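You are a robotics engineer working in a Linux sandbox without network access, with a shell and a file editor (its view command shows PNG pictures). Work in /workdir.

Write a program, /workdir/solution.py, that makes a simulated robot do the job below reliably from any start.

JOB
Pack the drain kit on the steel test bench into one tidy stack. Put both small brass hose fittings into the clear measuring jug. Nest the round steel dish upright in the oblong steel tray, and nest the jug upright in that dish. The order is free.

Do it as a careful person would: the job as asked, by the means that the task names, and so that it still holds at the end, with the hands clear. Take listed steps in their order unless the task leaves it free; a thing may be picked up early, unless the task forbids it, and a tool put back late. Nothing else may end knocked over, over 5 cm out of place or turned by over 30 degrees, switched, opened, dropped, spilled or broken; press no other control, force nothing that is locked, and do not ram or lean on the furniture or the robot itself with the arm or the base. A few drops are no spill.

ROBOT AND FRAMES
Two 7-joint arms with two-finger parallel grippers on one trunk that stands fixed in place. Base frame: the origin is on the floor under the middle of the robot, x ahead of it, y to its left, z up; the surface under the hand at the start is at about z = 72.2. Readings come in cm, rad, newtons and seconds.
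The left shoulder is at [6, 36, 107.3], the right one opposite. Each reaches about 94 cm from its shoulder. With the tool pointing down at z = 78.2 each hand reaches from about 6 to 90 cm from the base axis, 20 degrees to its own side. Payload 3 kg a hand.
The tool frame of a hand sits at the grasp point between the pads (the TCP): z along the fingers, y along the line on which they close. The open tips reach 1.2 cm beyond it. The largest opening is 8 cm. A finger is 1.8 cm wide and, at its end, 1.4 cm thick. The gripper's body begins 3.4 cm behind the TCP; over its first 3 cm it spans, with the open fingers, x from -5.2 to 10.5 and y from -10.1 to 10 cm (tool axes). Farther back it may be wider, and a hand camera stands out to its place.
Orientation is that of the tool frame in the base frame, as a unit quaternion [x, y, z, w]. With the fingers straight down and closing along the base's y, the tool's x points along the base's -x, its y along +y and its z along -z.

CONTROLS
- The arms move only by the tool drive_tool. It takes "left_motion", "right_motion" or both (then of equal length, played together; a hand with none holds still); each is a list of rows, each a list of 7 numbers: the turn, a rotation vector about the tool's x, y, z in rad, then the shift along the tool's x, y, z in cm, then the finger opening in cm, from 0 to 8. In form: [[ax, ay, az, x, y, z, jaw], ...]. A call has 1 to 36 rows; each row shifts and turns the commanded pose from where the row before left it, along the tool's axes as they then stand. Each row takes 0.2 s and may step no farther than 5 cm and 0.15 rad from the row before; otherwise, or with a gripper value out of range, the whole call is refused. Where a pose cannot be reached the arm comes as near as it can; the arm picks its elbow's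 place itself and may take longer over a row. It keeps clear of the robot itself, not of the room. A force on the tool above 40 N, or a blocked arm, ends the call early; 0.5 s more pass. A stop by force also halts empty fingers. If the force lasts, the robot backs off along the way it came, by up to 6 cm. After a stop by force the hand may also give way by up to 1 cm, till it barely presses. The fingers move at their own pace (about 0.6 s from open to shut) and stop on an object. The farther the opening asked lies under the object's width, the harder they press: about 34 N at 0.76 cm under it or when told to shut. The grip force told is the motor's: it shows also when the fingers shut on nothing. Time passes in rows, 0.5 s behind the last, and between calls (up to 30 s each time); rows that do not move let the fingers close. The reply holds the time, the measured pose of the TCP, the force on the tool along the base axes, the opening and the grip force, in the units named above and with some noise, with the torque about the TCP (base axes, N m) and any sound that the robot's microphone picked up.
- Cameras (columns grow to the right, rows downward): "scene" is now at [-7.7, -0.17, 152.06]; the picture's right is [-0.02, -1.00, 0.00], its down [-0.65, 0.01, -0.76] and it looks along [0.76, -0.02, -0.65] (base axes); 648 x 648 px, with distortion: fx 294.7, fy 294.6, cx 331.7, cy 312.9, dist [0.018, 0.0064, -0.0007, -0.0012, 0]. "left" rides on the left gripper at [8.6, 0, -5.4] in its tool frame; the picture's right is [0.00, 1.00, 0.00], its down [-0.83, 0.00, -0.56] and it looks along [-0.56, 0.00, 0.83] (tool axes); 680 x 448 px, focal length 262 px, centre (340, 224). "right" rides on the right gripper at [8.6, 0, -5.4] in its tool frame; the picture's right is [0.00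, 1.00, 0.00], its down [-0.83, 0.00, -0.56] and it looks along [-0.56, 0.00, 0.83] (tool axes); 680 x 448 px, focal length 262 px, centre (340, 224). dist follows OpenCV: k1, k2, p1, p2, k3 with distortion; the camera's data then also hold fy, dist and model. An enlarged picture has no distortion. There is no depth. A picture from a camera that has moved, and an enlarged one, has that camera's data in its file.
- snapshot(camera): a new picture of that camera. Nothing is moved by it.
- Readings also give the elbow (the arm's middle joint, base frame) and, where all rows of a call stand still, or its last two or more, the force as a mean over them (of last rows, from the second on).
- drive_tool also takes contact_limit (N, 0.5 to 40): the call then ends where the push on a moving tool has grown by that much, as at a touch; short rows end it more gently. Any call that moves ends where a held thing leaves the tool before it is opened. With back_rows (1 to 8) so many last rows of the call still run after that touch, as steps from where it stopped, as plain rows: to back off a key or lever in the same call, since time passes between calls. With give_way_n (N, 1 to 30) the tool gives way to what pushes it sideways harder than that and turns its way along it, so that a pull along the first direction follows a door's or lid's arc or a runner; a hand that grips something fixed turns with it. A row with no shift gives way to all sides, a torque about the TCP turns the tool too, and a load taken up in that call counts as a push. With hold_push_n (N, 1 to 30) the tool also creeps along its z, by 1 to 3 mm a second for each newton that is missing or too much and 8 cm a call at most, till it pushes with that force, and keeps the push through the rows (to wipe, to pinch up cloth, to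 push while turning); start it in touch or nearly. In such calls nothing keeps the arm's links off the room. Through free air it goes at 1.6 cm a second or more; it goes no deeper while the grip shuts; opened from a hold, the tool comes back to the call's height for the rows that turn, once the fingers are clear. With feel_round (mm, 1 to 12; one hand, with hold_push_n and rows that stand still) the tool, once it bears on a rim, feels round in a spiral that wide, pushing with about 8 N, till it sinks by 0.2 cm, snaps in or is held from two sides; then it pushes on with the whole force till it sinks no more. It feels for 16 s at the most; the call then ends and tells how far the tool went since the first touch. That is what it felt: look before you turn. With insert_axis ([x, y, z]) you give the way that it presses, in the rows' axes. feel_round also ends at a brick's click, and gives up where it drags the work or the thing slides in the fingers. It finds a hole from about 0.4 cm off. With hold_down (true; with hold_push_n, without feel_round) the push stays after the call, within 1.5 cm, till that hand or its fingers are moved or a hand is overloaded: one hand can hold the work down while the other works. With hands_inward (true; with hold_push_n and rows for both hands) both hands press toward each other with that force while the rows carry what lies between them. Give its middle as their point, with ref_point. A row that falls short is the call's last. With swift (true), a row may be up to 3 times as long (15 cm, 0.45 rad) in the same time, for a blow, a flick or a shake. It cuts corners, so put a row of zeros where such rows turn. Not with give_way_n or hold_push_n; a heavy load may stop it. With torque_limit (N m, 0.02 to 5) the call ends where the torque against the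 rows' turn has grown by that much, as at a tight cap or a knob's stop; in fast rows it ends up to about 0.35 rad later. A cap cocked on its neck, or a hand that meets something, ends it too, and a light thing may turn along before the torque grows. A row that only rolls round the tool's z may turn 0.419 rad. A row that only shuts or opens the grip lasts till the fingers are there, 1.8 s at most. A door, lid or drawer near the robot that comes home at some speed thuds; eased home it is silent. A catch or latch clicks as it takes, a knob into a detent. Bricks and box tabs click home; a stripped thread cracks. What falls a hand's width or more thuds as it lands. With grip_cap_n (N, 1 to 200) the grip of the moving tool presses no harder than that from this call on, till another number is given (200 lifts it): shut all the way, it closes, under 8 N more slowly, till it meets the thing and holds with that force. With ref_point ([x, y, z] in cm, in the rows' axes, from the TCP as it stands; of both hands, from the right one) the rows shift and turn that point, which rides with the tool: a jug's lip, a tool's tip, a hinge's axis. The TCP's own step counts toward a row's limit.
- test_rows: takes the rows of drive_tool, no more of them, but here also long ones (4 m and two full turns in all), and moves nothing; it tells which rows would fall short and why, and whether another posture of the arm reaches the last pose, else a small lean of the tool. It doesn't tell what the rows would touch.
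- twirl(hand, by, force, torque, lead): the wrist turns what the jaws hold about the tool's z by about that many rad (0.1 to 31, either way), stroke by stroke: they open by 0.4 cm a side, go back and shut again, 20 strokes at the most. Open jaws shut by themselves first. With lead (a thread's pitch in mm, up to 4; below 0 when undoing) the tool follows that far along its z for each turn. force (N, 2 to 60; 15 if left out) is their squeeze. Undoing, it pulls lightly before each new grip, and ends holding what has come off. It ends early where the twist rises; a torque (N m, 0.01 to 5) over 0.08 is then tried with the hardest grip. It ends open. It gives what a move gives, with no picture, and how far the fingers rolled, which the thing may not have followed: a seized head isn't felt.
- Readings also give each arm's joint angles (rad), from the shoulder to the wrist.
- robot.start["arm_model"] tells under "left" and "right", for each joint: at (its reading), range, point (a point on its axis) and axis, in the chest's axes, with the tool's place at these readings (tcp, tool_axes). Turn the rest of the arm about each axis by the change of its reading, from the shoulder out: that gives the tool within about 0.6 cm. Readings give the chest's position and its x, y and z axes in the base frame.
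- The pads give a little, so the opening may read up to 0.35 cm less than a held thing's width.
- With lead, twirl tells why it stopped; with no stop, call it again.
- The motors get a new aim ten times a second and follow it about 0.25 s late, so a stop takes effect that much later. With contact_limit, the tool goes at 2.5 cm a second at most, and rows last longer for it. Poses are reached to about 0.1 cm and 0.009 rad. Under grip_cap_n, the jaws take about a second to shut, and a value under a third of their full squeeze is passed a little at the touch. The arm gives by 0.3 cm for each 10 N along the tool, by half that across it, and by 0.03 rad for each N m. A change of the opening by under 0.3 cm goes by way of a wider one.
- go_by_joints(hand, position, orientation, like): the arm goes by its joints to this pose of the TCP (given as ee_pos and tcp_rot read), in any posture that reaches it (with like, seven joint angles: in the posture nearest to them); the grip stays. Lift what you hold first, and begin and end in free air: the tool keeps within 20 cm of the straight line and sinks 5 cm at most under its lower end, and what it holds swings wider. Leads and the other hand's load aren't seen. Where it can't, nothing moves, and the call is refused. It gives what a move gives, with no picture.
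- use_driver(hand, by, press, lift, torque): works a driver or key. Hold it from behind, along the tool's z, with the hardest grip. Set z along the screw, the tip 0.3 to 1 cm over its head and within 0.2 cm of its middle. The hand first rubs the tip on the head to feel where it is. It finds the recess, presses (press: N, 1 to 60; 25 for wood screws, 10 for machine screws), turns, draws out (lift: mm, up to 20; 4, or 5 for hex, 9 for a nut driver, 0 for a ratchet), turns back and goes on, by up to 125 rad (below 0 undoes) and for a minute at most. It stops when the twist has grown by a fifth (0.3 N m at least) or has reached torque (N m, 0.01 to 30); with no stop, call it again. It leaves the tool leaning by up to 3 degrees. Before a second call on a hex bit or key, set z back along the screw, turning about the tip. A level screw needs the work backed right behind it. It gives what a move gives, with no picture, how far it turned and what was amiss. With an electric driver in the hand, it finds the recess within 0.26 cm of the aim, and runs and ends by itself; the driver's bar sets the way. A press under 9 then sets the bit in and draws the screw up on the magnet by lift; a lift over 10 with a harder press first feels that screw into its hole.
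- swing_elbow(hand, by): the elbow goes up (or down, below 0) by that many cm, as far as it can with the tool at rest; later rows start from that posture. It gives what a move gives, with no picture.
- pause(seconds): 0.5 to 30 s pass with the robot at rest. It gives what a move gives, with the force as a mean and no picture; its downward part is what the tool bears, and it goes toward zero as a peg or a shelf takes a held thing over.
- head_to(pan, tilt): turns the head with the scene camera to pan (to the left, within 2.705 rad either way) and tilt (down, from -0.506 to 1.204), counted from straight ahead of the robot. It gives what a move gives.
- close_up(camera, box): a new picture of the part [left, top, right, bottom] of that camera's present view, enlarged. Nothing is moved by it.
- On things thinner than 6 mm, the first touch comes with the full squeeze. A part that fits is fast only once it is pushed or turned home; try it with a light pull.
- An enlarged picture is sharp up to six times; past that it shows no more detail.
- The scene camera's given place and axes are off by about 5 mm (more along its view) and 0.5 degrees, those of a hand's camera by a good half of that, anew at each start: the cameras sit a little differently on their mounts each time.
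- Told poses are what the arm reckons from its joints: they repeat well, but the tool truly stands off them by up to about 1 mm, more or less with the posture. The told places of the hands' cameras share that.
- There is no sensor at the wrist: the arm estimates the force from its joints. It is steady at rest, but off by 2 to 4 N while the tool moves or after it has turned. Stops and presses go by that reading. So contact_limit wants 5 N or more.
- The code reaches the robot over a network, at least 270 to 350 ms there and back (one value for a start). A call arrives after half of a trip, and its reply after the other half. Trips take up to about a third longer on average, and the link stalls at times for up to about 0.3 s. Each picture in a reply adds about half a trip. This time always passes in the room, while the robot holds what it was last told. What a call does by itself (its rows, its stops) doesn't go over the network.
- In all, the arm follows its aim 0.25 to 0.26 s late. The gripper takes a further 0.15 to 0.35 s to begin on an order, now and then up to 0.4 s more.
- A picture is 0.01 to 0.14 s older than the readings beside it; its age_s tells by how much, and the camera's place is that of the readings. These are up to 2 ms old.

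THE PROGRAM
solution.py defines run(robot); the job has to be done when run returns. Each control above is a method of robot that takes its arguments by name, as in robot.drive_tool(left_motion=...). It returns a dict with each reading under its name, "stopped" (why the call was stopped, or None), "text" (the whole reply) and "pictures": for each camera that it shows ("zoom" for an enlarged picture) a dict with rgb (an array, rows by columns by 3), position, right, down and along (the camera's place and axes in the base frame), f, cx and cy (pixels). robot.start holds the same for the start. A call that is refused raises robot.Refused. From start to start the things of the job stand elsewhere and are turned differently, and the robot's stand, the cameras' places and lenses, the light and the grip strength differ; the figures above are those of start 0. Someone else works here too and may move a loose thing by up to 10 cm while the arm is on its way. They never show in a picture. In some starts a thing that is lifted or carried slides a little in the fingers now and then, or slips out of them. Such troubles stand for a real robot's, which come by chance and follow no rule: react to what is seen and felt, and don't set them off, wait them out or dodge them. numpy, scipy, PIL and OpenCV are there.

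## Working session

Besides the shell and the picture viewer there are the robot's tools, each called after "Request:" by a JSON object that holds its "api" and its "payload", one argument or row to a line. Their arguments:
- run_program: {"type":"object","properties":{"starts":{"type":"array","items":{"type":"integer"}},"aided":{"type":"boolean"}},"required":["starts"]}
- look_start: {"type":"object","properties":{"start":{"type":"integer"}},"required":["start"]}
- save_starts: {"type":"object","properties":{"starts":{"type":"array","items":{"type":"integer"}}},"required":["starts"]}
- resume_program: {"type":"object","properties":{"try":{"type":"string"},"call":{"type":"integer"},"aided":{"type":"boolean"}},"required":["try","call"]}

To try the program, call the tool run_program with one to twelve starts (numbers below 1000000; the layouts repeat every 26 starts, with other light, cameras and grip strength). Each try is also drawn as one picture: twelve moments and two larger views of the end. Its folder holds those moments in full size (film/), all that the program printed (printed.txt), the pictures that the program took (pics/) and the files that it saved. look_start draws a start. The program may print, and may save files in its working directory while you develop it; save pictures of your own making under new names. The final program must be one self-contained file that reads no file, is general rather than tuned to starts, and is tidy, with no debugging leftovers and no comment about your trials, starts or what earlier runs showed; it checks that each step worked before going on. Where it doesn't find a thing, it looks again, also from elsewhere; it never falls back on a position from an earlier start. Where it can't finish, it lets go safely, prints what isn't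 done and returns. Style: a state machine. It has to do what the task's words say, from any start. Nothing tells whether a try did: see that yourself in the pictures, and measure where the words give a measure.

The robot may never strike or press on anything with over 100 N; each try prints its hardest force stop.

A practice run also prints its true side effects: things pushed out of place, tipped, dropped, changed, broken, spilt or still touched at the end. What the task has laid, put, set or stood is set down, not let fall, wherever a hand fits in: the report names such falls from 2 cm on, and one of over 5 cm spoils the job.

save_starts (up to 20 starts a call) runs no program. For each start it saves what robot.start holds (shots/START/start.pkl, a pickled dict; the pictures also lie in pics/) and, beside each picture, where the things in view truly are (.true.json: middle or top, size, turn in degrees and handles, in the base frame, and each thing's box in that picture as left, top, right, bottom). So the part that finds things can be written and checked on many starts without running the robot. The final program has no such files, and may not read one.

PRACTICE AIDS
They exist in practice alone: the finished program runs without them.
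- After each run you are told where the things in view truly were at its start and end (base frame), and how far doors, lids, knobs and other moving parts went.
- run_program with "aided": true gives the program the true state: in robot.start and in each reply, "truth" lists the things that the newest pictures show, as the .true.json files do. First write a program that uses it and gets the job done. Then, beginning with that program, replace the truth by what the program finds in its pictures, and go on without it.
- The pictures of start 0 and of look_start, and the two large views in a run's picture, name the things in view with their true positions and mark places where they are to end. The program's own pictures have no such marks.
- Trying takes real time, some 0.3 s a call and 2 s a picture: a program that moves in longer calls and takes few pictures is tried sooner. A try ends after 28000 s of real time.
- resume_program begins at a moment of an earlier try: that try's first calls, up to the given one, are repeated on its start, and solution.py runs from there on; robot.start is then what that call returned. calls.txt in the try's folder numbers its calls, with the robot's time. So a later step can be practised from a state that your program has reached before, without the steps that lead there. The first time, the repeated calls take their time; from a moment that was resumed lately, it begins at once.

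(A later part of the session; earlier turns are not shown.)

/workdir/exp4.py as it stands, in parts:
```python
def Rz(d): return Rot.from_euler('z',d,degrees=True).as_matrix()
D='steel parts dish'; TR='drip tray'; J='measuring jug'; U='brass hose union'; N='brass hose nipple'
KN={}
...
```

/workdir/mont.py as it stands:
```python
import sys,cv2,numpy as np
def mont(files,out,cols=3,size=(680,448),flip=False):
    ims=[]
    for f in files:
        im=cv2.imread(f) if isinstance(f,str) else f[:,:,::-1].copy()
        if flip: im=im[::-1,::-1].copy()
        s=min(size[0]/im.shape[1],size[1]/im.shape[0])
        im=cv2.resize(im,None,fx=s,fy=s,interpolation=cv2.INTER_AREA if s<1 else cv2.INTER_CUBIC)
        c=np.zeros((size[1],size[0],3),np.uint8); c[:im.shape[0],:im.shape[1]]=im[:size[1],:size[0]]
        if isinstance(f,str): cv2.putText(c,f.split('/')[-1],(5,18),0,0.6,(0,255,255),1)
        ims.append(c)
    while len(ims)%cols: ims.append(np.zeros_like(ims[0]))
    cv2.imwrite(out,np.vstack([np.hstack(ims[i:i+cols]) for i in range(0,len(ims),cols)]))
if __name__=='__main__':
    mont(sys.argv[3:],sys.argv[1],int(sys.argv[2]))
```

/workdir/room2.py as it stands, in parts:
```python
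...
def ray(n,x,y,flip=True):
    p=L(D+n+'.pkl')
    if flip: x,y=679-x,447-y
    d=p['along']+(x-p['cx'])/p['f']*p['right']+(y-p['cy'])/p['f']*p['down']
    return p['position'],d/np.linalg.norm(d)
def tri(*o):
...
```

View /workdir/v/a.png

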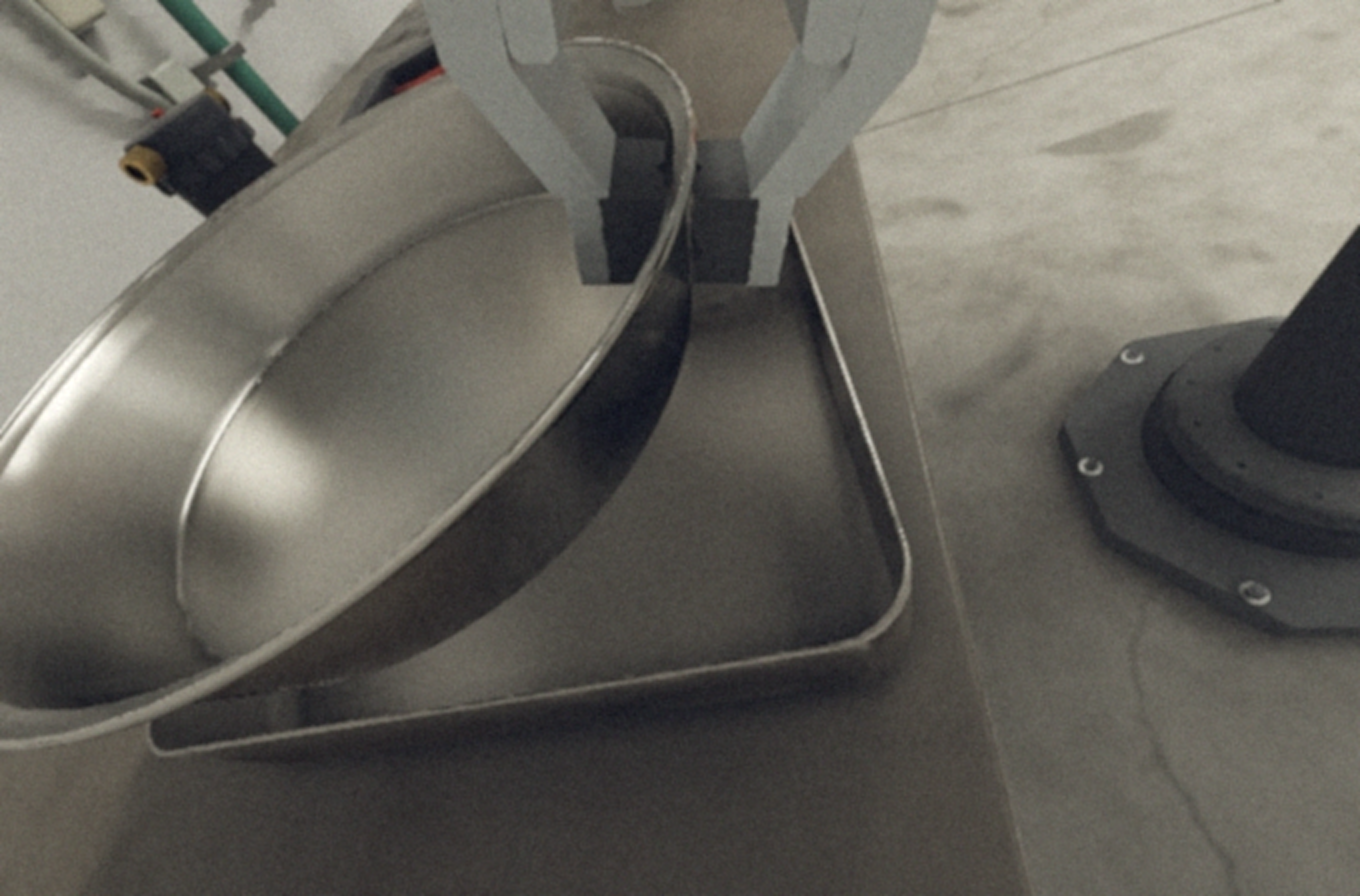

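Request:
{"api": "save_starts", "payload": {
  "starts": [26,27,28,29,30,31,32,33,34,35,36,37,38,39,40,41,42,43,44,45]
}}

```text
shots/26: start.pkl, pics/000_scene.true.json, pics/000_right.true.json, pics/000_left.true.json
shots/27: start.pkl, pics/000_scene.true.json, pics/000_right.true.json, pics/000_left.true.json
shots/28: start.pkl, pics/000_scene.true.json, pics/000_right.true.json, pics/000_left.true.json
shots/29: start.pkl, pics/000_scene.true.json, pics/000_right.true.json, pics/000_left.true.json
shots/30: start.pkl, pics/000_scene.true.json, pics/000_right.true.json, pics/000_left.true.json
shots/31: start.pkl, pics/000_scene.true.json, pics/000_right.true.json, pics/000_left.true.json
shots/32: start.pkl, pics/000_scene.true.json, pics/000_right.true.json, pics/000_left.true.json
shots/33: start.pkl, pics/000_scene.true.json, pics/000_right.true.json, pics/000_left.true.json
shots/34: start.pkl, pics/000_scene.true.json, pics/000_right.true.json, pics/000_left.true.json
shots/35: start.pkl, pics/000_scene.true.json, pics/000_right.true.json, pics/000_left.true.json
shots/36: start.pkl, pics/000_scene.true.json, pics/000_right.true.json, pics/000_left.true.json
shots/37: start.pkl, pics/000_scene.true.json, pics/000_right.true.json, pics/000_left.true.json
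shots/38: start.pkl, pics/000_scene.true.json, pics/000_right.true.json, pics/000_left.true.json
shots/39: start.pkl, pics/000_scene.true.json, pics/000_right.true.json, pics/000_left.true.json
shots/40: start.pkl, pics/000_scene.true.json, pics/000_right.true.json, pics/000_left.true.json
shots/41: start.pkl, pics/000_scene.true.json, pics/000_right.true.json, pics/000_left.true.json
shots/42: start.pkl, pics/000_scene.true.json, pics/000_right.true.json, pics/000_left.true.json
shots/43: start.pkl, pics/000_scene.true.json, pics/000_right.true.json, pics/000_left.true.json
shots/44: start.pkl, pics/000_scene.true.json, pics/000_right.true.json, pics/000_left.true.json
shots/45: start.pkl, pics/000_scene.true.json, pics/000_right.true.json, pics/000_left.true.json
```

```bash
cd /workdir; mkdir -p parts; cat > parts/1_head.py <<'E'
"""Pack the drain kit: both brass fittings into the jug, the dish into the tray, the jug into the dish.

Lengths are in cm and angles in degrees unless a name says otherwise; places are in the base frame.
"""
import copy
import itertools
from dataclasses import dataclass

import cv2
import numpy as np
from scipy import ndimage
from scipy.spatial.transform import Rotation

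BENCH_Z = 72.2
UP = np.array([0.0, 0.0, 1.0])


# ---------------------------------------------------------------- geometry

def turn(axis, degrees):
    return Rotation.from_euler(axis, degrees, degrees=True).as_matrix()


def heading(vector):
    return np.degrees(np.arctan2(vector[1], vector[0]))


def toward(degrees):
    return turn("z", degrees)[:, 0]


def wrap(degrees):
    return (degrees + 180) % 360 - 180


def length(vectors):
    return np.linalg.norm(vectors, axis=-1)


def ring(radius, z, count=72):
    angles = np.linspace(0, 2 * np.pi, count, endpoint=False)
    return np.stack([radius * np.cos(angles), radius * np.sin(angles), z + 0 * angles], axis=1)


def polyline(corners, spacing):
    """Evenly spaced points along the straight pieces between corners."""
    corners = np.asarray(corners, float)
    run = np.concatenate([[0], np.cumsum(length(np.diff(corners, axis=0)))])
    at = np.linspace(0, run[-1], max(2, int(run[-1] / spacing) + 1))
    return np.stack([np.interp(at, run, column) for column in corners.T], axis=1)


def lattice(*axes):
    return np.array(list(itertools.product(*axes)), float)


class Pose:
    """A place p and an orientation R; pose @ other chains poses or moves points."""

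    def __init__(self, p=(0, 0, 0), R=np.eye(3)):
        self.p, self.R = np.array(p, float), np.array(R, float)

    def __matmul__(self, other):
        if isinstance(other, Pose):
            return Pose(self.p + self.R @ other.p, self.R @ other.R)
        return self.p + np.asarray(other, float) @ self.R.T

    def inverse(self):
        return Pose(-self.p @ self.R, self.R.T)

    def shifted(self, by):
        return Pose(self.p + by, self.R)

    def turned(self, rotvec):
        return Pose(self.p, Rotation.from_rotvec(rotvec).as_matrix() @ self.R)

    def backed(self, distance):
        """The pose drawn back along its own z."""
        return self.shifted(-distance * self.R[:, 2])

    def rotvec_to(self, other):
        return Rotation.from_matrix(other.R @ self.R.T).as_rotvec()

    def blend(self, other, share):
        return self.turned(share * self.rotvec_to(other)).shifted(share * (other.p - self.p))

    def levelled(self):
        axis = np.cross(self.R[:, 2], UP)
        return self.turned(axis * np.radians(self.tilt) / max(length(axis), 1e-9))

    @property
    def yaw(self):
        return heading(self.levelled().R[:, 0])

    @property
    def tilt(self):
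        return np.degrees(np.arccos(np.clip(self.R[2, 2], -1, 1)))


def standing(xy, yaw=0.0, height=0.0):
    return Pose([xy[0], xy[1], BENCH_Z + height], turn("z", yaw))


E
cat > parts/2_vision.py <<'E'
# ---------------------------------------------------------------- pictures

class View:
    """One picture with its camera model and a mask of the pixels that may be used."""

    def __init__(self, picture):
        self.rgb = np.asarray(picture["rgb"], np.float32)
        self.grey = self.rgb.mean(axis=2)
        self.eye = np.array(picture["position"], float)
        self.axes = np.array([picture["right"], picture["down"], picture["along"]], float)
        self.focal = np.array([picture["f"], picture.get("fy", picture["f"])], float)
        self.centre = np.array([picture["cx"], picture["cy"]], float) - 0.5
        self.dist = picture.get("dist")
        self.usable = np.ones(self.grey.shape, np.uint8)
        self.grain = max(0.5, float(np.median(np.abs(np.diff(self.grey, axis=1)))))

    def depth(self, points):
        return (points - self.eye) @ self.axes[2]

    def project(self, points):
        local = (points - self.eye) @ self.axes.T
        xy = np.clip(local[..., :2] / np.maximum(local[..., 2:], 1e-3), -20, 20)
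        if self.dist is not None:
            k1, k2, p1, p2, k3 = self.dist
            xy = np.clip(xy, -2, 2)
            x, y = xy[..., 0], xy[..., 1]
            r2 = x * x + y * y
            gain = 1 + k1 * r2 + k2 * r2 ** 2 + k3 * r2 ** 3
            xy = np.stack([x * gain + 2 * p1 * x * y + p2 * (r2 + 2 * x * x),
                           y * gain + p1 * (r2 + 2 * y * y) + 2 * p2 * x * y], axis=-1)
        return self.centre + self.focal * xy

    @staticmethod
    def sample(image, pixels, border=cv2.BORDER_REPLICATE):
        pixels = pixels.astype(np.float32)
        return cv2.remap(image, pixels.reshape(len(pixels), -1, 2), None, cv2.INTER_LINEAR,
                         borderMode=border).reshape(pixels.shape[:-1] + image.shape[2:])

    def shows(self, pixels):
        return self.sample(self.usable.astype(np.float32), pixels, cv2.BORDER_CONSTANT) > 0.99

    def without(self, *solids):
        """This view with the outlines of some convex solids, given by their corners, masked out."""
        view = copy.copy(self)
        view.usable = self.usable.copy()
        for corners in solids:
            ahead = corners[self.depth(corners) > 0.5]
            if len(ahead) > 2:
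                hull = cv2.convexHull(np.round(self.project(ahead)).astype(np.int32))
                cv2.fillConvexPoly(view.usable, hull, 0)
                cv2.polylines(view.usable, [hull], True, 0, 5)
        return view


class Chart:
    """A level grid over a rectangle in some frame, on to which pictures are laid."""

    def __init__(self, frame, low, high, cell):
        self.frame, self.low, self.cell = frame, np.array(low, float), cell
        x, y = np.meshgrid(np.arange(low[0], high[0], cell), np.arange(low[1], high[1], cell))
        self.points = frame @ np.stack([x, y, 0 * x], axis=-1)

    def pixels(self, view, height):
        return view.project(self.points + height * UP)

    def edges(self, view, height):
        """The picture's edges at that height as two maps: strength times cos and sin of twice their direction."""
        pixels = self.pixels(view, height)
        shrink = np.median(view.focal[0] * self.cell / length(self.points + height * UP - view.eye))
        grey = view.sample(cv2.GaussianBlur(view.grey, None, max(0.6, 0.4 * shrink)), pixels)
        dy, dx = np.gradient(cv2.GaussianBlur(grey, None, 0.7))
        power = cv2.GaussianBlur(dx * dx + dy * dy, None, 2.0) + (0.5 * view.grain) ** 2
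        gain = ndimage.binary_erosion(view.shows(pixels), iterations=2) / power
        return [np.float32((dx * dx - dy * dy) * gain), np.float32(2 * dx * dy * gain)]


# ---------------------------------------------------------------- outlines of the things

def with_tangents(points, closed=True):
    ahead = np.roll(points, -1, axis=0) - np.roll(points, 1, axis=0) if closed else np.gradient(points, axis=0)
    return np.hstack([points, ahead / length(ahead)[:, None]])


def rounded_rectangle(half_x, half_y, radius, z):
    arc = ring(radius, z, 32)
    corners = [arc[np.arange(8 * k, 8 * k + 9) % 32] + [sx * (half_x - radius), sy * (half_y - radius), 0]
               for k, (sx, sy) in enumerate([(1, 1), (-1, 1), (-1, -1), (1, -1)])]
    corners = np.vstack(corners)
    return polyline(np.vstack([corners, corners[:1]]), 0.5)[:-1]


class Shape:
    """A thing's sharp edges as rows of a point and its tangent, about the middle of its foot."""
    levels = ()
    yaws = (0,)

    def edges(self, eye):
        """The edges that show from a place given in the thing's own frame."""
        return np.vstack(self.levels)


class Bench(Shape):
    """The origin is the middle of the front edge; x points to the wall."""
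    depth, width = 56.7, 151.2
    levels = (with_tangents(polyline([[0, -width / 2, 0], [depth, -width / 2, 0], [depth, width / 2, 0],
                                      [0, width / 2, 0], [0, -width / 2, 0]], 1.5)[:-1]),)


class Tray(Shape):
    """x is across the tray, y along it."""
    height = 3.5
    levels = (with_tangents(rounded_rectangle(6.45, 8.95, 1.3, height)),)
    yaws = range(0, 180, 5)


class Dish(Shape):
    height, radius, floor = 4.2, 7.5, 1.4
    levels = (with_tangents(ring(7.42, 4.15, 96)), with_tangents(ring(6.2, floor, 72)))

    def edges(self, eye):
        rim, floor = self.levels
        sight = eye - floor[:, :3]
        passes = floor[:, :2] + sight[:, :2] * (self.height - self.floor) / np.maximum(sight[:, 2:], 0.1)
        return np.vstack([rim, floor[length(passes) < self.radius - 0.6]])


class Jug(Shape):
    """x points to the handle, -x to the spout."""
    height, radius, foot_radius = 14.5, 5.95, 4.9
    off_spout = np.abs(np.linspace(-180, 180, 90, endpoint=False) % 360 - 180)[np.r_[45:90, 0:45]]
    levels = (with_tangents(ring(5.9 + 1.3 * np.exp(-(np.linspace(-180, 180, 90, endpoint=False) / 21) ** 2),
                                 14.45, 90)),
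              with_tangents(ring(4.85, 0.2, 48)),
              np.vstack([with_tangents(polyline([[6.2, y, 13.1], [8.9, y, 13.1]], 0.4), closed=False)
                         for y in (-0.95, 0.95)]))
    yaws = range(0, 360, 10)

    def edges(self, eye):
        flare = (self.radius - self.foot_radius) / self.height
        graze = (self.foot_radius + flare * eye[2]) / max(length(eye[:2]), 1e-6)
        sides = [] if graze > 0.98 else [
            with_tangents(polyline([(self.foot_radius + flare * z) * toward(heading(eye) + off) + z * UP
                                    for z in (0.8, 11.5)], 0.5), closed=False)
            for off in np.degrees(np.arccos(graze)) * np.array([-1, 1])]
        return np.vstack([*self.levels, *sides])


BENCH, TRAY, DISH, JUG = Bench(), Tray(), Dish(), Jug()


# ---------------------------------------------------------------- finding outlines in pictures

def search(shape, views, chart, yaws=None, count=3, slack=0.5):
    """The best few upright poses of a shape on a chart, by the match of edge directions."""
    fields = []
    for level in shape.levels:
        maps = [chart.edges(view, level[0, 2]) for view in views]
        fields.append([cv2.GaussianBlur(sum(part), None, slack / chart.cell) for part in zip(*maps)])
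    reach = int(max(length(level[:, :2]).max() for level in shape.levels) / chart.cell) + 1
    best = np.full(chart.points.shape[:2], -np.inf)
    best_yaw = np.zeros(best.shape)
    for yaw in shape.yaws if yaws is None else yaws:
        score = 0
        for level, field in zip(shape.levels, fields):
            spots = np.round(level[:, :3] @ turn("z", yaw).T / chart.cell).astype(int) + reach
            doubled = 2 * np.radians(heading(level[:, 3:].T) + yaw + 90)
            for part, weights in zip(field, (np.cos(doubled), np.sin(doubled))):
                kernel = np.zeros((2 * reach + 1, 2 * reach + 1), np.float32)
                np.add.at(kernel, (spots[:, 1], spots[:, 0]), weights)
                score = score + cv2.filter2D(part, -1, kernel, borderType=cv2.BORDER_CONSTANT)
        best_yaw[score > best] = yaw
        best = np.maximum(best, score)
    peaks = np.argwhere(best == ndimage.maximum_filter(best, size=int(3 / chart.cell) | 1))
    peaks = sorted(map(tuple, peaks), key=lambda cell: -best[cell])[:count]
    return [Pose(chart.points[cell], chart.frame.R @ turn("z", best_yaw[cell])) for cell in peaks]


def probe(shape, pose, view, reach):
    """Looks across each projected edge point, up to reach cm away, for an edge that runs the same way.

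    Gives the points, their normals in the picture, the edges' offsets, their strengths and the pixels per cm.
    """
    edges = shape.edges(pose.inverse() @ view.eye)
    points = pose @ edges[:, :3]
    pixels = view.project(points)
    along = view.project(points + 0.05 * edges[:, 3:] @ pose.R.T) - pixels
    seen = view.shows(pixels) & (view.depth(points) > 2)
    if seen.sum() < 3:
        return None
    points, pixels, along = points[seen], pixels[seen], along[seen]
    along /= np.maximum(length(along), 1e-9)[:, None]
    normal = along[:, ::-1] * [1, -1]
    scale = view.focal[0] / view.depth(points)
    step = np.maximum(reach * scale / 10, 0.5)[:, None, None, None]
    stride = np.clip(0.1 * scale, 0.7, 2.5)[:, None, None, None]
    patch = view.sample(view.grey, pixels[:, None, None]
                        + np.arange(-20, 21)[:, None, None] * step * normal[:, None, None]
                        + np.arange(-3, 4)[:, None] * stride * along[:, None, None])
    slope = ndimage.gaussian_filter1d(patch.mean(axis=2), 1.3, axis=1, order=1)
    power = ndimage.gaussian_filter1d(slope ** 2, 1.6, axis=1)
    noise = (0.2 * view.grain) ** 2
    strength = power / (power + 2 * ndimage.gaussian_filter1d(power, 7, axis=1) + 3 * noise)
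    index = np.arange(10, 31)
    peak = index[np.argmax((strength * power ** 0.1)[:, index] * np.exp(-((index - 20) / 14) ** 2), axis=1)]
    before, at, after = (power[np.arange(len(peak)), peak + k] for k in (-1, 0, 1))
    shift = np.clip(0.5 * (after - before) / np.maximum(2 * at - before - after, 1e-9), -1, 1)
    offset = (peak - 20 + shift) * step[:, 0, 0, 0]
    return points, normal, offset, strength[np.arange(len(peak)), peak], scale


ON_BENCH = (3, 3, 0.25, 0.3, 0.3, 20)
LOOSE = (3, 3, 3, 15, 15, 20)


@dataclass
class Match:
    pose: Pose
    share: float
    seen: float


def fit(shape, guess, views, spread=ON_BENCH, reaches=(1.2, 0.8, 0.5, 0.3, 0.2)):
    """Pulls a shape's edges on to the pictures' edges; spread is the doubt in x, y, z and the turns about them."""
    pose = guess
    doubt = np.concatenate([spread[:3], np.radians(spread[3:])])
    for reach in np.repeat(reaches, 2):
        rows, misses, trust = [], [], []
        for points, normal, offset, strength, scale, view in (
                (*found, view) for view in views if (found := probe(shape, pose, view, reach))):
            pull = np.stack([((view.project(points + 0.01 * axis) - view.project(points)) * normal).sum(axis=1)
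                             for axis in np.eye(3)], axis=1) / 0.01
            unit = np.maximum(0.35 * reach * scale, 1.0)
            rows.append(np.hstack([pull, np.cross(points - pose.p, pull)]) / unit[:, None])
            misses.append(offset / unit)
            trust.append(np.clip(strength / 0.4, 0, 1) ** 2)
        if not rows:
            return Match(guess, 0.0, 0.0)
        rows, misses, trust = np.vstack(rows), np.concatenate(misses), np.concatenate(trust)
        drift = np.concatenate([pose.p - guess.p, guess.rotvec_to(pose)])
        change, weight = np.zeros(6), trust
        for _ in range(4):
            change = np.linalg.solve(0.3 * rows.T @ (rows * weight[:, None]) + np.diag(doubt ** -2),
                                     0.3 * rows.T @ (misses * weight) - drift / doubt ** 2)
            weight = trust / (1 + (misses - rows @ change) ** 2) ** 2
        pose = pose.shifted(change[:3]).turned(change[3:])
    total = len(shape.edges(pose.inverse() @ views[0].eye))
    return Match(pose, float(weight.mean()), len(weight) / total)


E
cat > dev.py <<'E'
import glob,json,pickle,sys,time
src=''.join(open(f).read() for f in sorted(glob.glob('/workdir/parts/[0-9]*.py')))
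exec(compile(src,'sol','exec'),globals())
from mont import mont
def load(i):
    s=pickle.load(open(f'/workdir/shots/{i}/start.pkl','rb')); th={}
    for c in ['scene','left','right']:
        for t in json.load(open(f'/workdir/shots/{i}/pics/000_{c}.true.json'))['things']: th.setdefault(t['name'],t)
    return s,th
def pic(f):
    if f.endswith('.pkl'): return pickle.load(open(f,'rb'))['pic']
    p=json.load(open(f[:-4]+'.json')); p['rgb']=cv2.imread(f)[:,:,::-1].copy(); return p
def over(view,items,s=2,flip=True,gain=1.3):
    im=cv2.resize(np.clip(view.rgb*gain*(0.6+0.4*view.usable[...,None]),0,255).astype(np.uint8),None,fx=s,fy=s,interpolation=cv2.INTER_CUBIC)
    cols=[(255,0,0),(0,255,0),(0,128,255),(255,255,0),(255,0,255),(0,255,255)]
    for i,(sh,po) in enumerate(items):
        P=po@sh.edges(po.inverse()@view.eye)[:,:3] if isinstance(sh,Shape) else po@sh
        for u,v in view.project(P):
            if abs(u)<5000 and abs(v)<5000: cv2.circle(im,(int(round((u+.5)*s-.5)),int(round((v+.5)*s-.5))),1,cols[i%6],-1)
    return im[::-1,::-1].copy() if flip else im
def save(im,f='v/a.png'): cv2.imwrite(f,im[:,:,::-1])
def true_poses(th):
    o={}
    t=th.get('drip tray'); 
    if t: o['tray']=standing(t['top'],t['yaw'])
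    t=th.get('steel parts dish')
    if t: o['dish']=standing(t['centre'],t['yaw'],t['centre'][2]-74.3)
    t=th.get('jug')
    if t: o['jug']=standing(t['top'],t['yaw'],t['top'][2]-72.6)
    return o
np.set_printoptions(precision=2,suppress=True,linewidth=200)
E
cat > t1.py <<'E'
from dev import *
d='runs/003_start18/'; s,th=load(18); T=true_poses(th); ims=[]
for n,k,sh in [('z_dish1','dish',DISH),('z_dish2','dish',DISH),('z_tray1','tray',TRAY),('s_tray','tray',TRAY),('z_jug1','jug',JUG),('z_jug2','jug',JUG),('s_jug','jug',JUG),('s_dish','dish',DISH)]:
    v=View(pic(d+n+'.pkl'))
    for sp in (ON_BENCH,LOOSE):
        t=time.time(); m=fit(sh,T[k].shifted([0.5,-0.4,0]),[v],sp,(2,1.2,.8,.5,.3,.2))
        print(n,round(v.grain,1),m.pose.p-T[k].p,round(m.pose.tilt,1),round(wrap(m.pose.yaw-T[k].yaw),1),round(m.share,2),round(m.seen,2),round(time.time()-t,2))
    ims.append(over(v,[(sh,m.pose)],1,n[0]=='z'))
mont(ims[:6],'v/a.png',2)
E
python3 t1.py
```

```text
z_dish1 1.7 [-0.58  0.2   0.5 ] 0.1 -0.1 0.77 1.0 0.11
z_dish1 1.7 [-0.67  0.2   0.59] 0.7 -0.0 0.79 1.0 0.11
z_dish2 1.7 [-0.67  0.23 -0.1 ] 0.3 -0.1 0.72 1.0 0.09
z_dish2 1.7 [-6.86 -1.52  1.29] 2.9 -0.0 0.41 1.0 0.09
z_tray1 1.7 [-0.35  0.26  0.09] 0.1 0.1 0.81 1.0 0.09
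z_tray1 1.7 [-0.33  0.26  0.08] 0.1 0.1 0.81 1.0 0.09
s_tray 0.7 [-1.23 -0.32 -0.11] 0.0 0.2 0.86 1.0 0.09
s_tray 0.7 [-1.13 -0.29 -0.19] 0.1 0.2 0.85 1.0 0.1
z_jug1 1.7 [-0.29  0.08  0.81] 0.1 3.3 0.59 1.0 0.14
z_jug1 1.7 [-0.43  0.09  0.79] 1.2 2.7 0.61 1.0 0.14
z_jug2 1.7 [-0.97  0.11  0.38] 0.2 -5.7 0.52 1.0 0.14
z_jug2 1.7 [-0.56 -0.18  0.64] 2.9 -2.6 0.33 1.0 0.14
s_jug 1.0 [-0.85 -0.48 -0.01] 0.1 2.3 0.53 1.0 0.14
s_jug 1.0 [-2.25 -0.28  1.04] 1.2 3.9 0.66 1.0 0.14
s_dish 0.7 [-1.54 -0.48  0.42] 0.1 -0.1 0.74 1.0 0.1
s_dish 0.7 [-1.93 -0.6   0.82] 0.3 0.0 0.84 1.0 0.1
```

View /workdir/v/a.png

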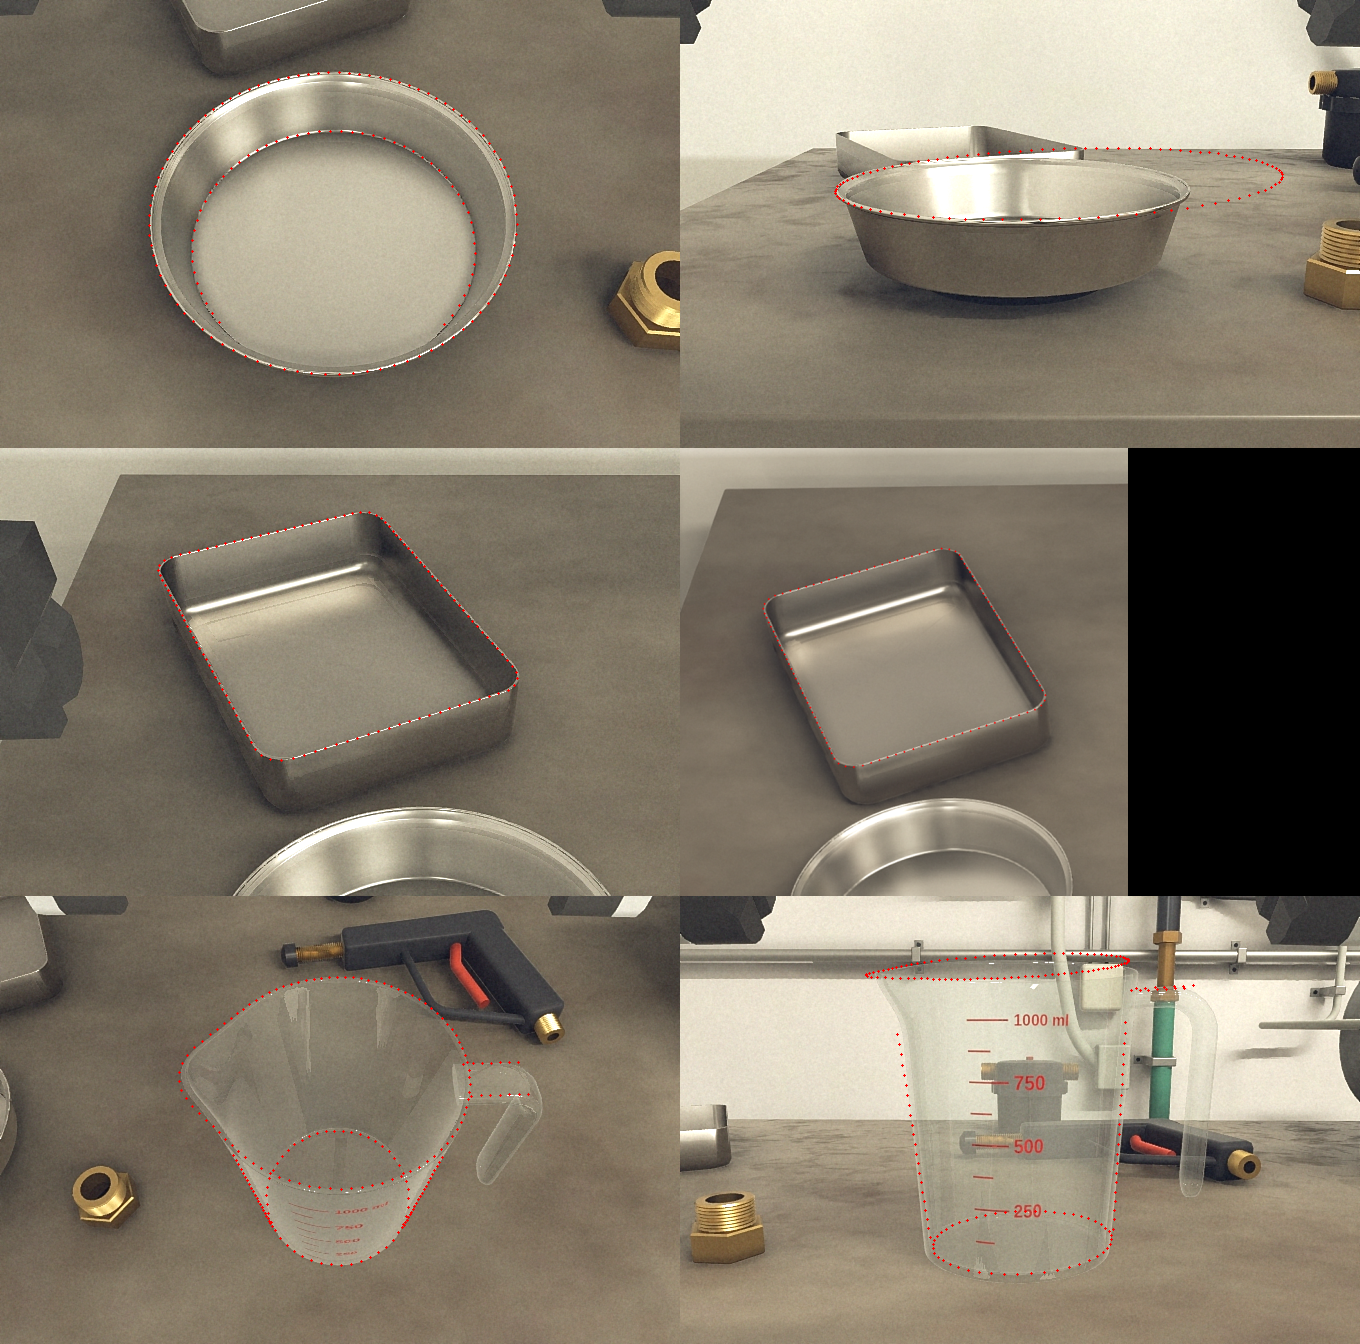

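```bash
cd /workdir; python3 - <<'E'
s=open('parts/2_vision.py').read()
s=s.replace('''    off_spout = np.abs(np.linspace(-180, 180, 90, endpoint=False) % 360 - 180)[np.r_[45:90, 0:45]]\n''','')
s=s.replace("ring(7.42, 4.15, 96)","ring(7.47, 4.15, 96)").replace("ring(6.2, floor, 72)","ring(6.25, floor, 72)").replace("5.9 + 1.3 *","6.0 + 1.25 *")
open('parts/2_vision.py','w').write(s)
E
cat > t2.py <<'E'
from dev import *
def hand_views(s):
    out=[]
    for h in('left','right'):
        tool=Pose(s[h+'_ee_pos'],Rotation.from_quat(s[h+'_tcp_rot']).as_matrix()); g=s[h+'_finger_gap']/2
        out.append(View(s['pictures'][h]).without(*[tool@np.array([[x,sg*y,z] for x in(-1,1) for y,z in[(g,1.3),(g+1.45,1.3),(g,-3.6),(g+2.7,-3.6),(g+2.7,-2.2)]]) for sg in(-1,1)]))
    return out
def find_bench(views):
    ch=Chart(standing((0,0)),(-40,-150),(190,170),1.0)
    c=search(BENCH,views,ch,np.arange(-75,75,1.5),4,1.0)
    ms=[fit(BENCH,p,views,(5,5,.1,.1,.1,5),(4,3,2,1.2)) for p in c]
    return ms
if __name__=='__main__':
  out={}
  for i in range(46):
    s,th=load(i); views=hand_views(s)+[View(s['pictures']['scene'])]
    t=time.time(); ms=find_bench(views)
    ms.sort(key=lambda m:-m.share*m.seen)
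    S=ms[0].pose@[13.7,-24.4,0]
    print(i,S,round(ms[0].pose.yaw,1),th.get('motor shaft',{}).get('pivot'),[(round(m.share,2),round(m.share*m.seen,2),int(length(m.pose.p-ms[0].pose.p))) for m in ms],round(time.time()-t,1))
    out[i]=(ms[0].pose.p,ms[0].pose.R)
  pickle.dump(out,open('bench.pkl','wb'))
E
python3 t2.py
```

```text
0 [ 64.23 -58.29  72.19] 0.0 None [(0.49, 1.03, 0), (0.43, 0.93, 26), (0.41, 0.89, 14), (0.43, 0.82, 18)] 9.0
1 [ 69.07 -31.68  72.32] -0.1 [70.0, -58.8, 83.4] [(0.35, 0.76, 0), (0.36, 0.75, 26), (0.32, 0.68, 62), (0.27, 0.54, 85)] 7.9
2 [ 69.46 -12.33  72.36] -0.1 [70.0, -38.8, 83.4] [(0.38, 0.88, 0), (0.39, 0.86, 26), (0.32, 0.72, 14), (0.29, 0.65, 25)] 8.6
3 [ 45.82 -31.88  72.13] -0.2 None [(0.38, 0.72, 0), (0.35, 0.59, 25), (0.33, 0.59, 14), (0.18, 0.39, 86)] 8.4
4 [ 69.39 -52.8   72.08] -0.2 [70.0, -53.8, 83.4] [(0.42, 0.93, 0), (0.37, 0.84, 12), (0.36, 0.83, 25), (0.33, 0.75, 51)] 8.5
5 [ 65.18 -38.15  72.26] -0.5 [60.0, -38.8, 83.4] [(0.36, 0.83, 0), (0.38, 0.78, 5), (0.29, 0.69, 26), (0.3, 0.65, 26)] 8.5
6 [ 59.59 -57.92  72.3 ] 0.1 None [(0.47, 1.04, 0), (0.42, 0.94, 26), (0.32, 0.73, 73), (0.21, 0.46, 99)] 8.6
7 [ 64.5  -54.14  72.25] 0.0 None [(0.47, 0.95, 0), (0.41, 0.95, 27), (0.4, 0.86, 14), (0.31, 0.66, 98)] 8.6
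8 [ 59.74 -58.57  72.31] 0.0 [60.0, -58.8, 83.4] [(0.39, 0.86, 0), (0.39, 0.86, 0), (0.36, 0.83, 26), (0.32, 0.68, 19)] 8.7
9 [ 64.09 -48.03  72.24] -0.3 None [(0.39, 0.79, 0), (0.3, 0.64, 12), (0.28, 0.61, 26), (0.24, 0.52, 63)] 9.0
10 [ 64.47 -22.08  72.27] -0.1 [65.0, -48.8, 83.4] [(0.37, 0.8, 0), (0.34, 0.71, 27), (0.32, 0.68, 62), (0.31, 0.63, 78)] 8.8
11 [ 64.27 -27.63  72.22] 0.0 None [(0.33, 0.71, 0), (0.35, 0.71, 25), (0.23, 0.47, 89), (0.21, 0.45, 101)] 7.8
12 [127.67  -4.84  72.26] 0.2 None [(0.35, 0.76, 0), (0.32, 0.66, 76), (0.3, 0.61, 50), (0.27, 0.59, 64)] 8.1
13 [ 64.5  -25.76  72.29] 0.1 [65.0, -53.8, 83.4] [(0.35, 0.78, 0), (0.35, 0.7, 26), (0.33, 0.65, 26), (0.24, 0.5, 81)] 8.2
14 [ 69.17 -26.6   72.38] -0.2 [70.0, -53.8, 83.4] [(0.52, 1.06, 0), (0.58, 1.05, 26), (0.51, 0.95, 19), (0.28, 0.52, 77)] 8.6
15 [ 69.35 -56.42  72.35] 0.1 None [(0.42, 0.92, 0), (0.41, 0.91, 0), (0.34, 0.76, 26), (0.24, 0.54, 25)] 8.2
16 [80.99 11.8  72.16] 45.4 None [(0.41, 0.92, 0), (0.36, 0.83, 13), (0.33, 0.54, 150), (0.28, 0.48, 146)] 8.8
17 [ 65.95 -26.56  72.18] 0.1 None [(0.38, 0.85, 0), (0.28, 0.54, 5), (0.25, 0.53, 84), (0.2, 0.44, 72)] 8.9
18 [ 64.35 -58.56  72.41] 0.0 None [(0.36, 0.77, 0), (0.33, 0.76, 26), (0.31, 0.7, 13), (0.28, 0.63, 5)] 9.1
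19 [ 65.1  -32.49  72.14] -0.1 None [(0.4, 0.92, 0), (0.37, 0.83, 25), (0.35, 0.8, 5), (0.32, 0.73, 11)] 8.4
20 [ 68.99 -58.04  72.3 ] -0.1 None [(0.44, 0.86, 0), (0.24, 0.53, 82), (0.23, 0.5, 27), (0.22, 0.5, 43)] 9.0
21 [ 59.51 -22.    72.15] -0.1 None [(0.35, 0.8, 0), (0.37, 0.76, 26), (0.32, 0.7, 12), (0.34, 0.67, 34)] 8.6
22 [ 69.32 -53.34  72.41] -0.1 None [(0.45, 0.94, 0), (0.34, 0.77, 27), (0.21, 0.46, 110), (0.2, 0.43, 105)] 8.9
23 [ 55.98 -47.74  72.14] -0.1 [50.0, -48.8, 83.4] [(0.51, 0.95, 0), (0.5, 0.95, 0), (0.42, 0.83, 26), (0.42, 0.74, 5)] 8.6
24 [ 69.64 -26.23  72.28] -0.2 [70.0, -53.8, 83.4] [(0.33, 0.74, 0), (0.33, 0.7, 26), (0.32, 0.69, 26), (0.26, 0.58, 10)] 9.4
25 [ 63.75 -48.46  72.26] -0.2 None [(0.43, 0.91, 0), (0.43, 0.91, 0), (0.3, 0.66, 25), (0.31, 0.64, 7)] 8.3
26 [ 64.18 -58.27  72.32] 0.0 None [(0.47, 1.0, 0), (0.46, 1.0, 0), (0.39, 0.89, 25), (0.37, 0.83, 17)] 8.6
27 [ 69.29 -33.24  72.26] -0.3 [70.0, -58.8, 83.4] [(0.38, 0.87, 0), (0.38, 0.84, 25), (0.31, 0.69, 13), (0.28, 0.52, 85)] 8.3
28 [ 69.82 -37.34  72.36] -0.1 [70.0, -38.8, 83.4] [(0.41, 0.92, 0), (0.36, 0.83, 26), (0.36, 0.81, 8), (0.34, 0.76, 5)] 9.0
29 [ 46.75 -31.83  72.12] -0.2 None [(0.43, 0.83, 0), (0.26, 0.59, 73), (0.26, 0.56, 75), (0.26, 0.56, 80)] 8.5
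30 [ 69.63 -26.96  72.15] -0.1 [70.0, -53.8, 83.4] [(0.29, 0.68, 0), (0.27, 0.61, 26), (0.26, 0.6, 26), (0.24, 0.55, 13)] 8.2
31 [ 59.24 -37.53  72.11] -0.4 [60.0, -38.8, 83.4] [(0.37, 0.71, 0), (0.34, 0.69, 25), (0.29, 0.65, 26), (0.23, 0.53, 78)] 8.9
32 [ 65.36 -31.68  72.21] -0.0 None [(0.38, 0.84, 0), (0.4, 0.8, 26), (0.47, 0.79, 27), (0.28, 0.61, 73)] 8.5
33 [ 64.37 -53.24  72.38] -0.1 None [(0.46, 1.05, 0), (0.39, 0.92, 26), (0.35, 0.79, 5), (0.34, 0.79, 26)] 9.1
34 [ 58.74 -58.03  72.12] -0.7 [60.0, -58.8, 83.4] [(0.36, 0.76, 0), (0.32, 0.72, 25), (0.2, 0.35, 107), (0.19, 0.34, 102)] 8.7
35 [ 65.06 -22.12  72.2 ] 0.2 [65.0, -48.8, 83.4] [(0.37, 0.83, 0), (0.41, 0.82, 26), (0.25, 0.57, 61), (0.24, 0.51, 78)] 8.9
36 [ 64.78 -48.67  72.33] -0.0 [65.0, -48.8, 83.4] [(0.59, 1.25, 0), (0.49, 1.08, 25), (0.45, 0.96, 5), (0.38, 0.82, 57)] 9.2
37 [ 65.35 -28.92  72.22] -0.3 [65.0, -53.8, 83.4] [(0.32, 0.71, 0), (0.3, 0.63, 13), (0.29, 0.6, 82), (0.27, 0.56, 23)] 9.0
38 [ 64.75 -21.32  72.27] -0.1 None [(0.39, 0.93, 0), (0.42, 0.91, 27), (0.38, 0.83, 28), (0.27, 0.59, 25)] 8.9
39 [ 64.57 -53.3   72.49] -0.1 None [(0.38, 0.79, 0), (0.3, 0.65, 27), (0.22, 0.47, 99), (0.2, 0.41, 114)] 8.8
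40 [ 69.76 -26.09  72.19] -0.1 None [(0.45, 0.99, 0), (0.47, 0.93, 26), (0.19, 0.4, 84), (0.17, 0.36, 80)] 8.6
41 [ 68.86 -32.26  72.18] -0.2 None [(0.38, 0.81, 0), (0.33, 0.69, 25), (0.33, 0.69, 25), (0.32, 0.67, 25)] 8.3
42 [79.87 11.78 72.09] 45.2 None [(0.31, 0.7, 0), (0.26, 0.61, 8), (0.23, 0.55, 20), (0.25, 0.53, 12)] 8.5
43 [ 60.04 -52.92  72.26] 0.3 None [(0.47, 0.9, 0), (0.37, 0.79, 26), (0.22, 0.44, 115), (0.17, 0.37, 97)] 8.5
44 [ 70.52 -30.84  72.16] -0.0 None [(0.33, 0.73, 0), (0.35, 0.68, 28), (0.19, 0.41, 76), (0.18, 0.37, 77)] 8.6
45 [ 64.05 -32.13  72.13] -0.1 None [(0.34, 0.76, 0), (0.33, 0.72, 26), (0.31, 0.67, 73), (0.28, 0.61, 11)] 9.1
```

```bash
cd /workdir; cat > t3.py <<'E'
from t2 import *
B=pickle.load(open('bench.pkl','rb'))
ims=[]
for i in [1,10,24]:
    s,th=load(i); views=hand_views(s)+[View(s['pictures']['scene'])]
    S=np.array(th['motor shaft']['pivot']); b=standing(S[:2]+[-13.7,24.4])
    ch=Chart(b,(-20,-110),(80,110),0.5)
    for v in views:
        px=ch.pixels(v,0); im=v.sample(v.rgb,px)*v.shows(px)[...,None]
        im=np.clip(im*1.3,0,255).astype(np.uint8)
        for p in BENCH.levels[0][::2,:2]: cv2.circle(im,tuple(int(x) for x in (p-ch.low)/ch.cell),0,(255,0,0),-1)
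        ims.append(im.transpose(1,0,2)[::-1,::-1])
mont(ims,'v/a.png',3,(440,200))
E
python3 t3.py
```

```text
(no output)
```

View /workdir/v/a.png

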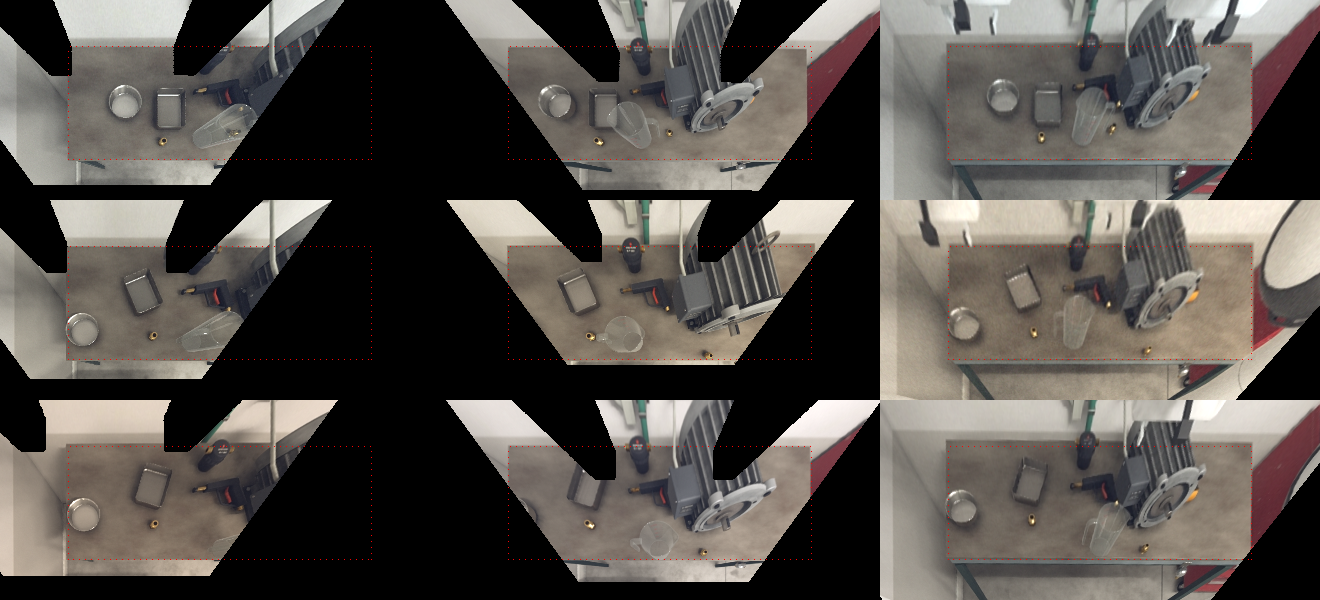

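```bash
cd /workdir; cat > t4.py <<'E'
from dev import *
M=Pose([50,-48.8,83.4],turn('z',14))
def vring(r,a): q=ring(r,a,60); return q[:,[2,0,1]]
box=polyline([[6,9,6],[17.5,9,6],[17.5,17,6],[6,17,6],[6,9,6],[6,17,6],[6,17,-4.8],[17.5,17,-4.8],[17.5,17,6]],0.7)
fins=np.vstack([polyline([[4,y,np.sqrt(10.5**2-y*y)],[30,y,np.sqrt(10.5**2-y*y)]],1) for y in(-6,0,6)])
ims=[]
for n in ['m1','m2','m3','m4','m5','m6']:
    v=View(pic(f'runs/007_start23/{n}.pkl'))
    ims.append(over(v,[(vring(11,0.3),M),(vring(7.5,0.3),M),(box,M),(fins,M),(vring(10.3,34),M),(vring(1.4,-4.5),M)],1))
mont(ims,'v/a.png',2)
E
python3 t4.py
```

```text
(no output)
```

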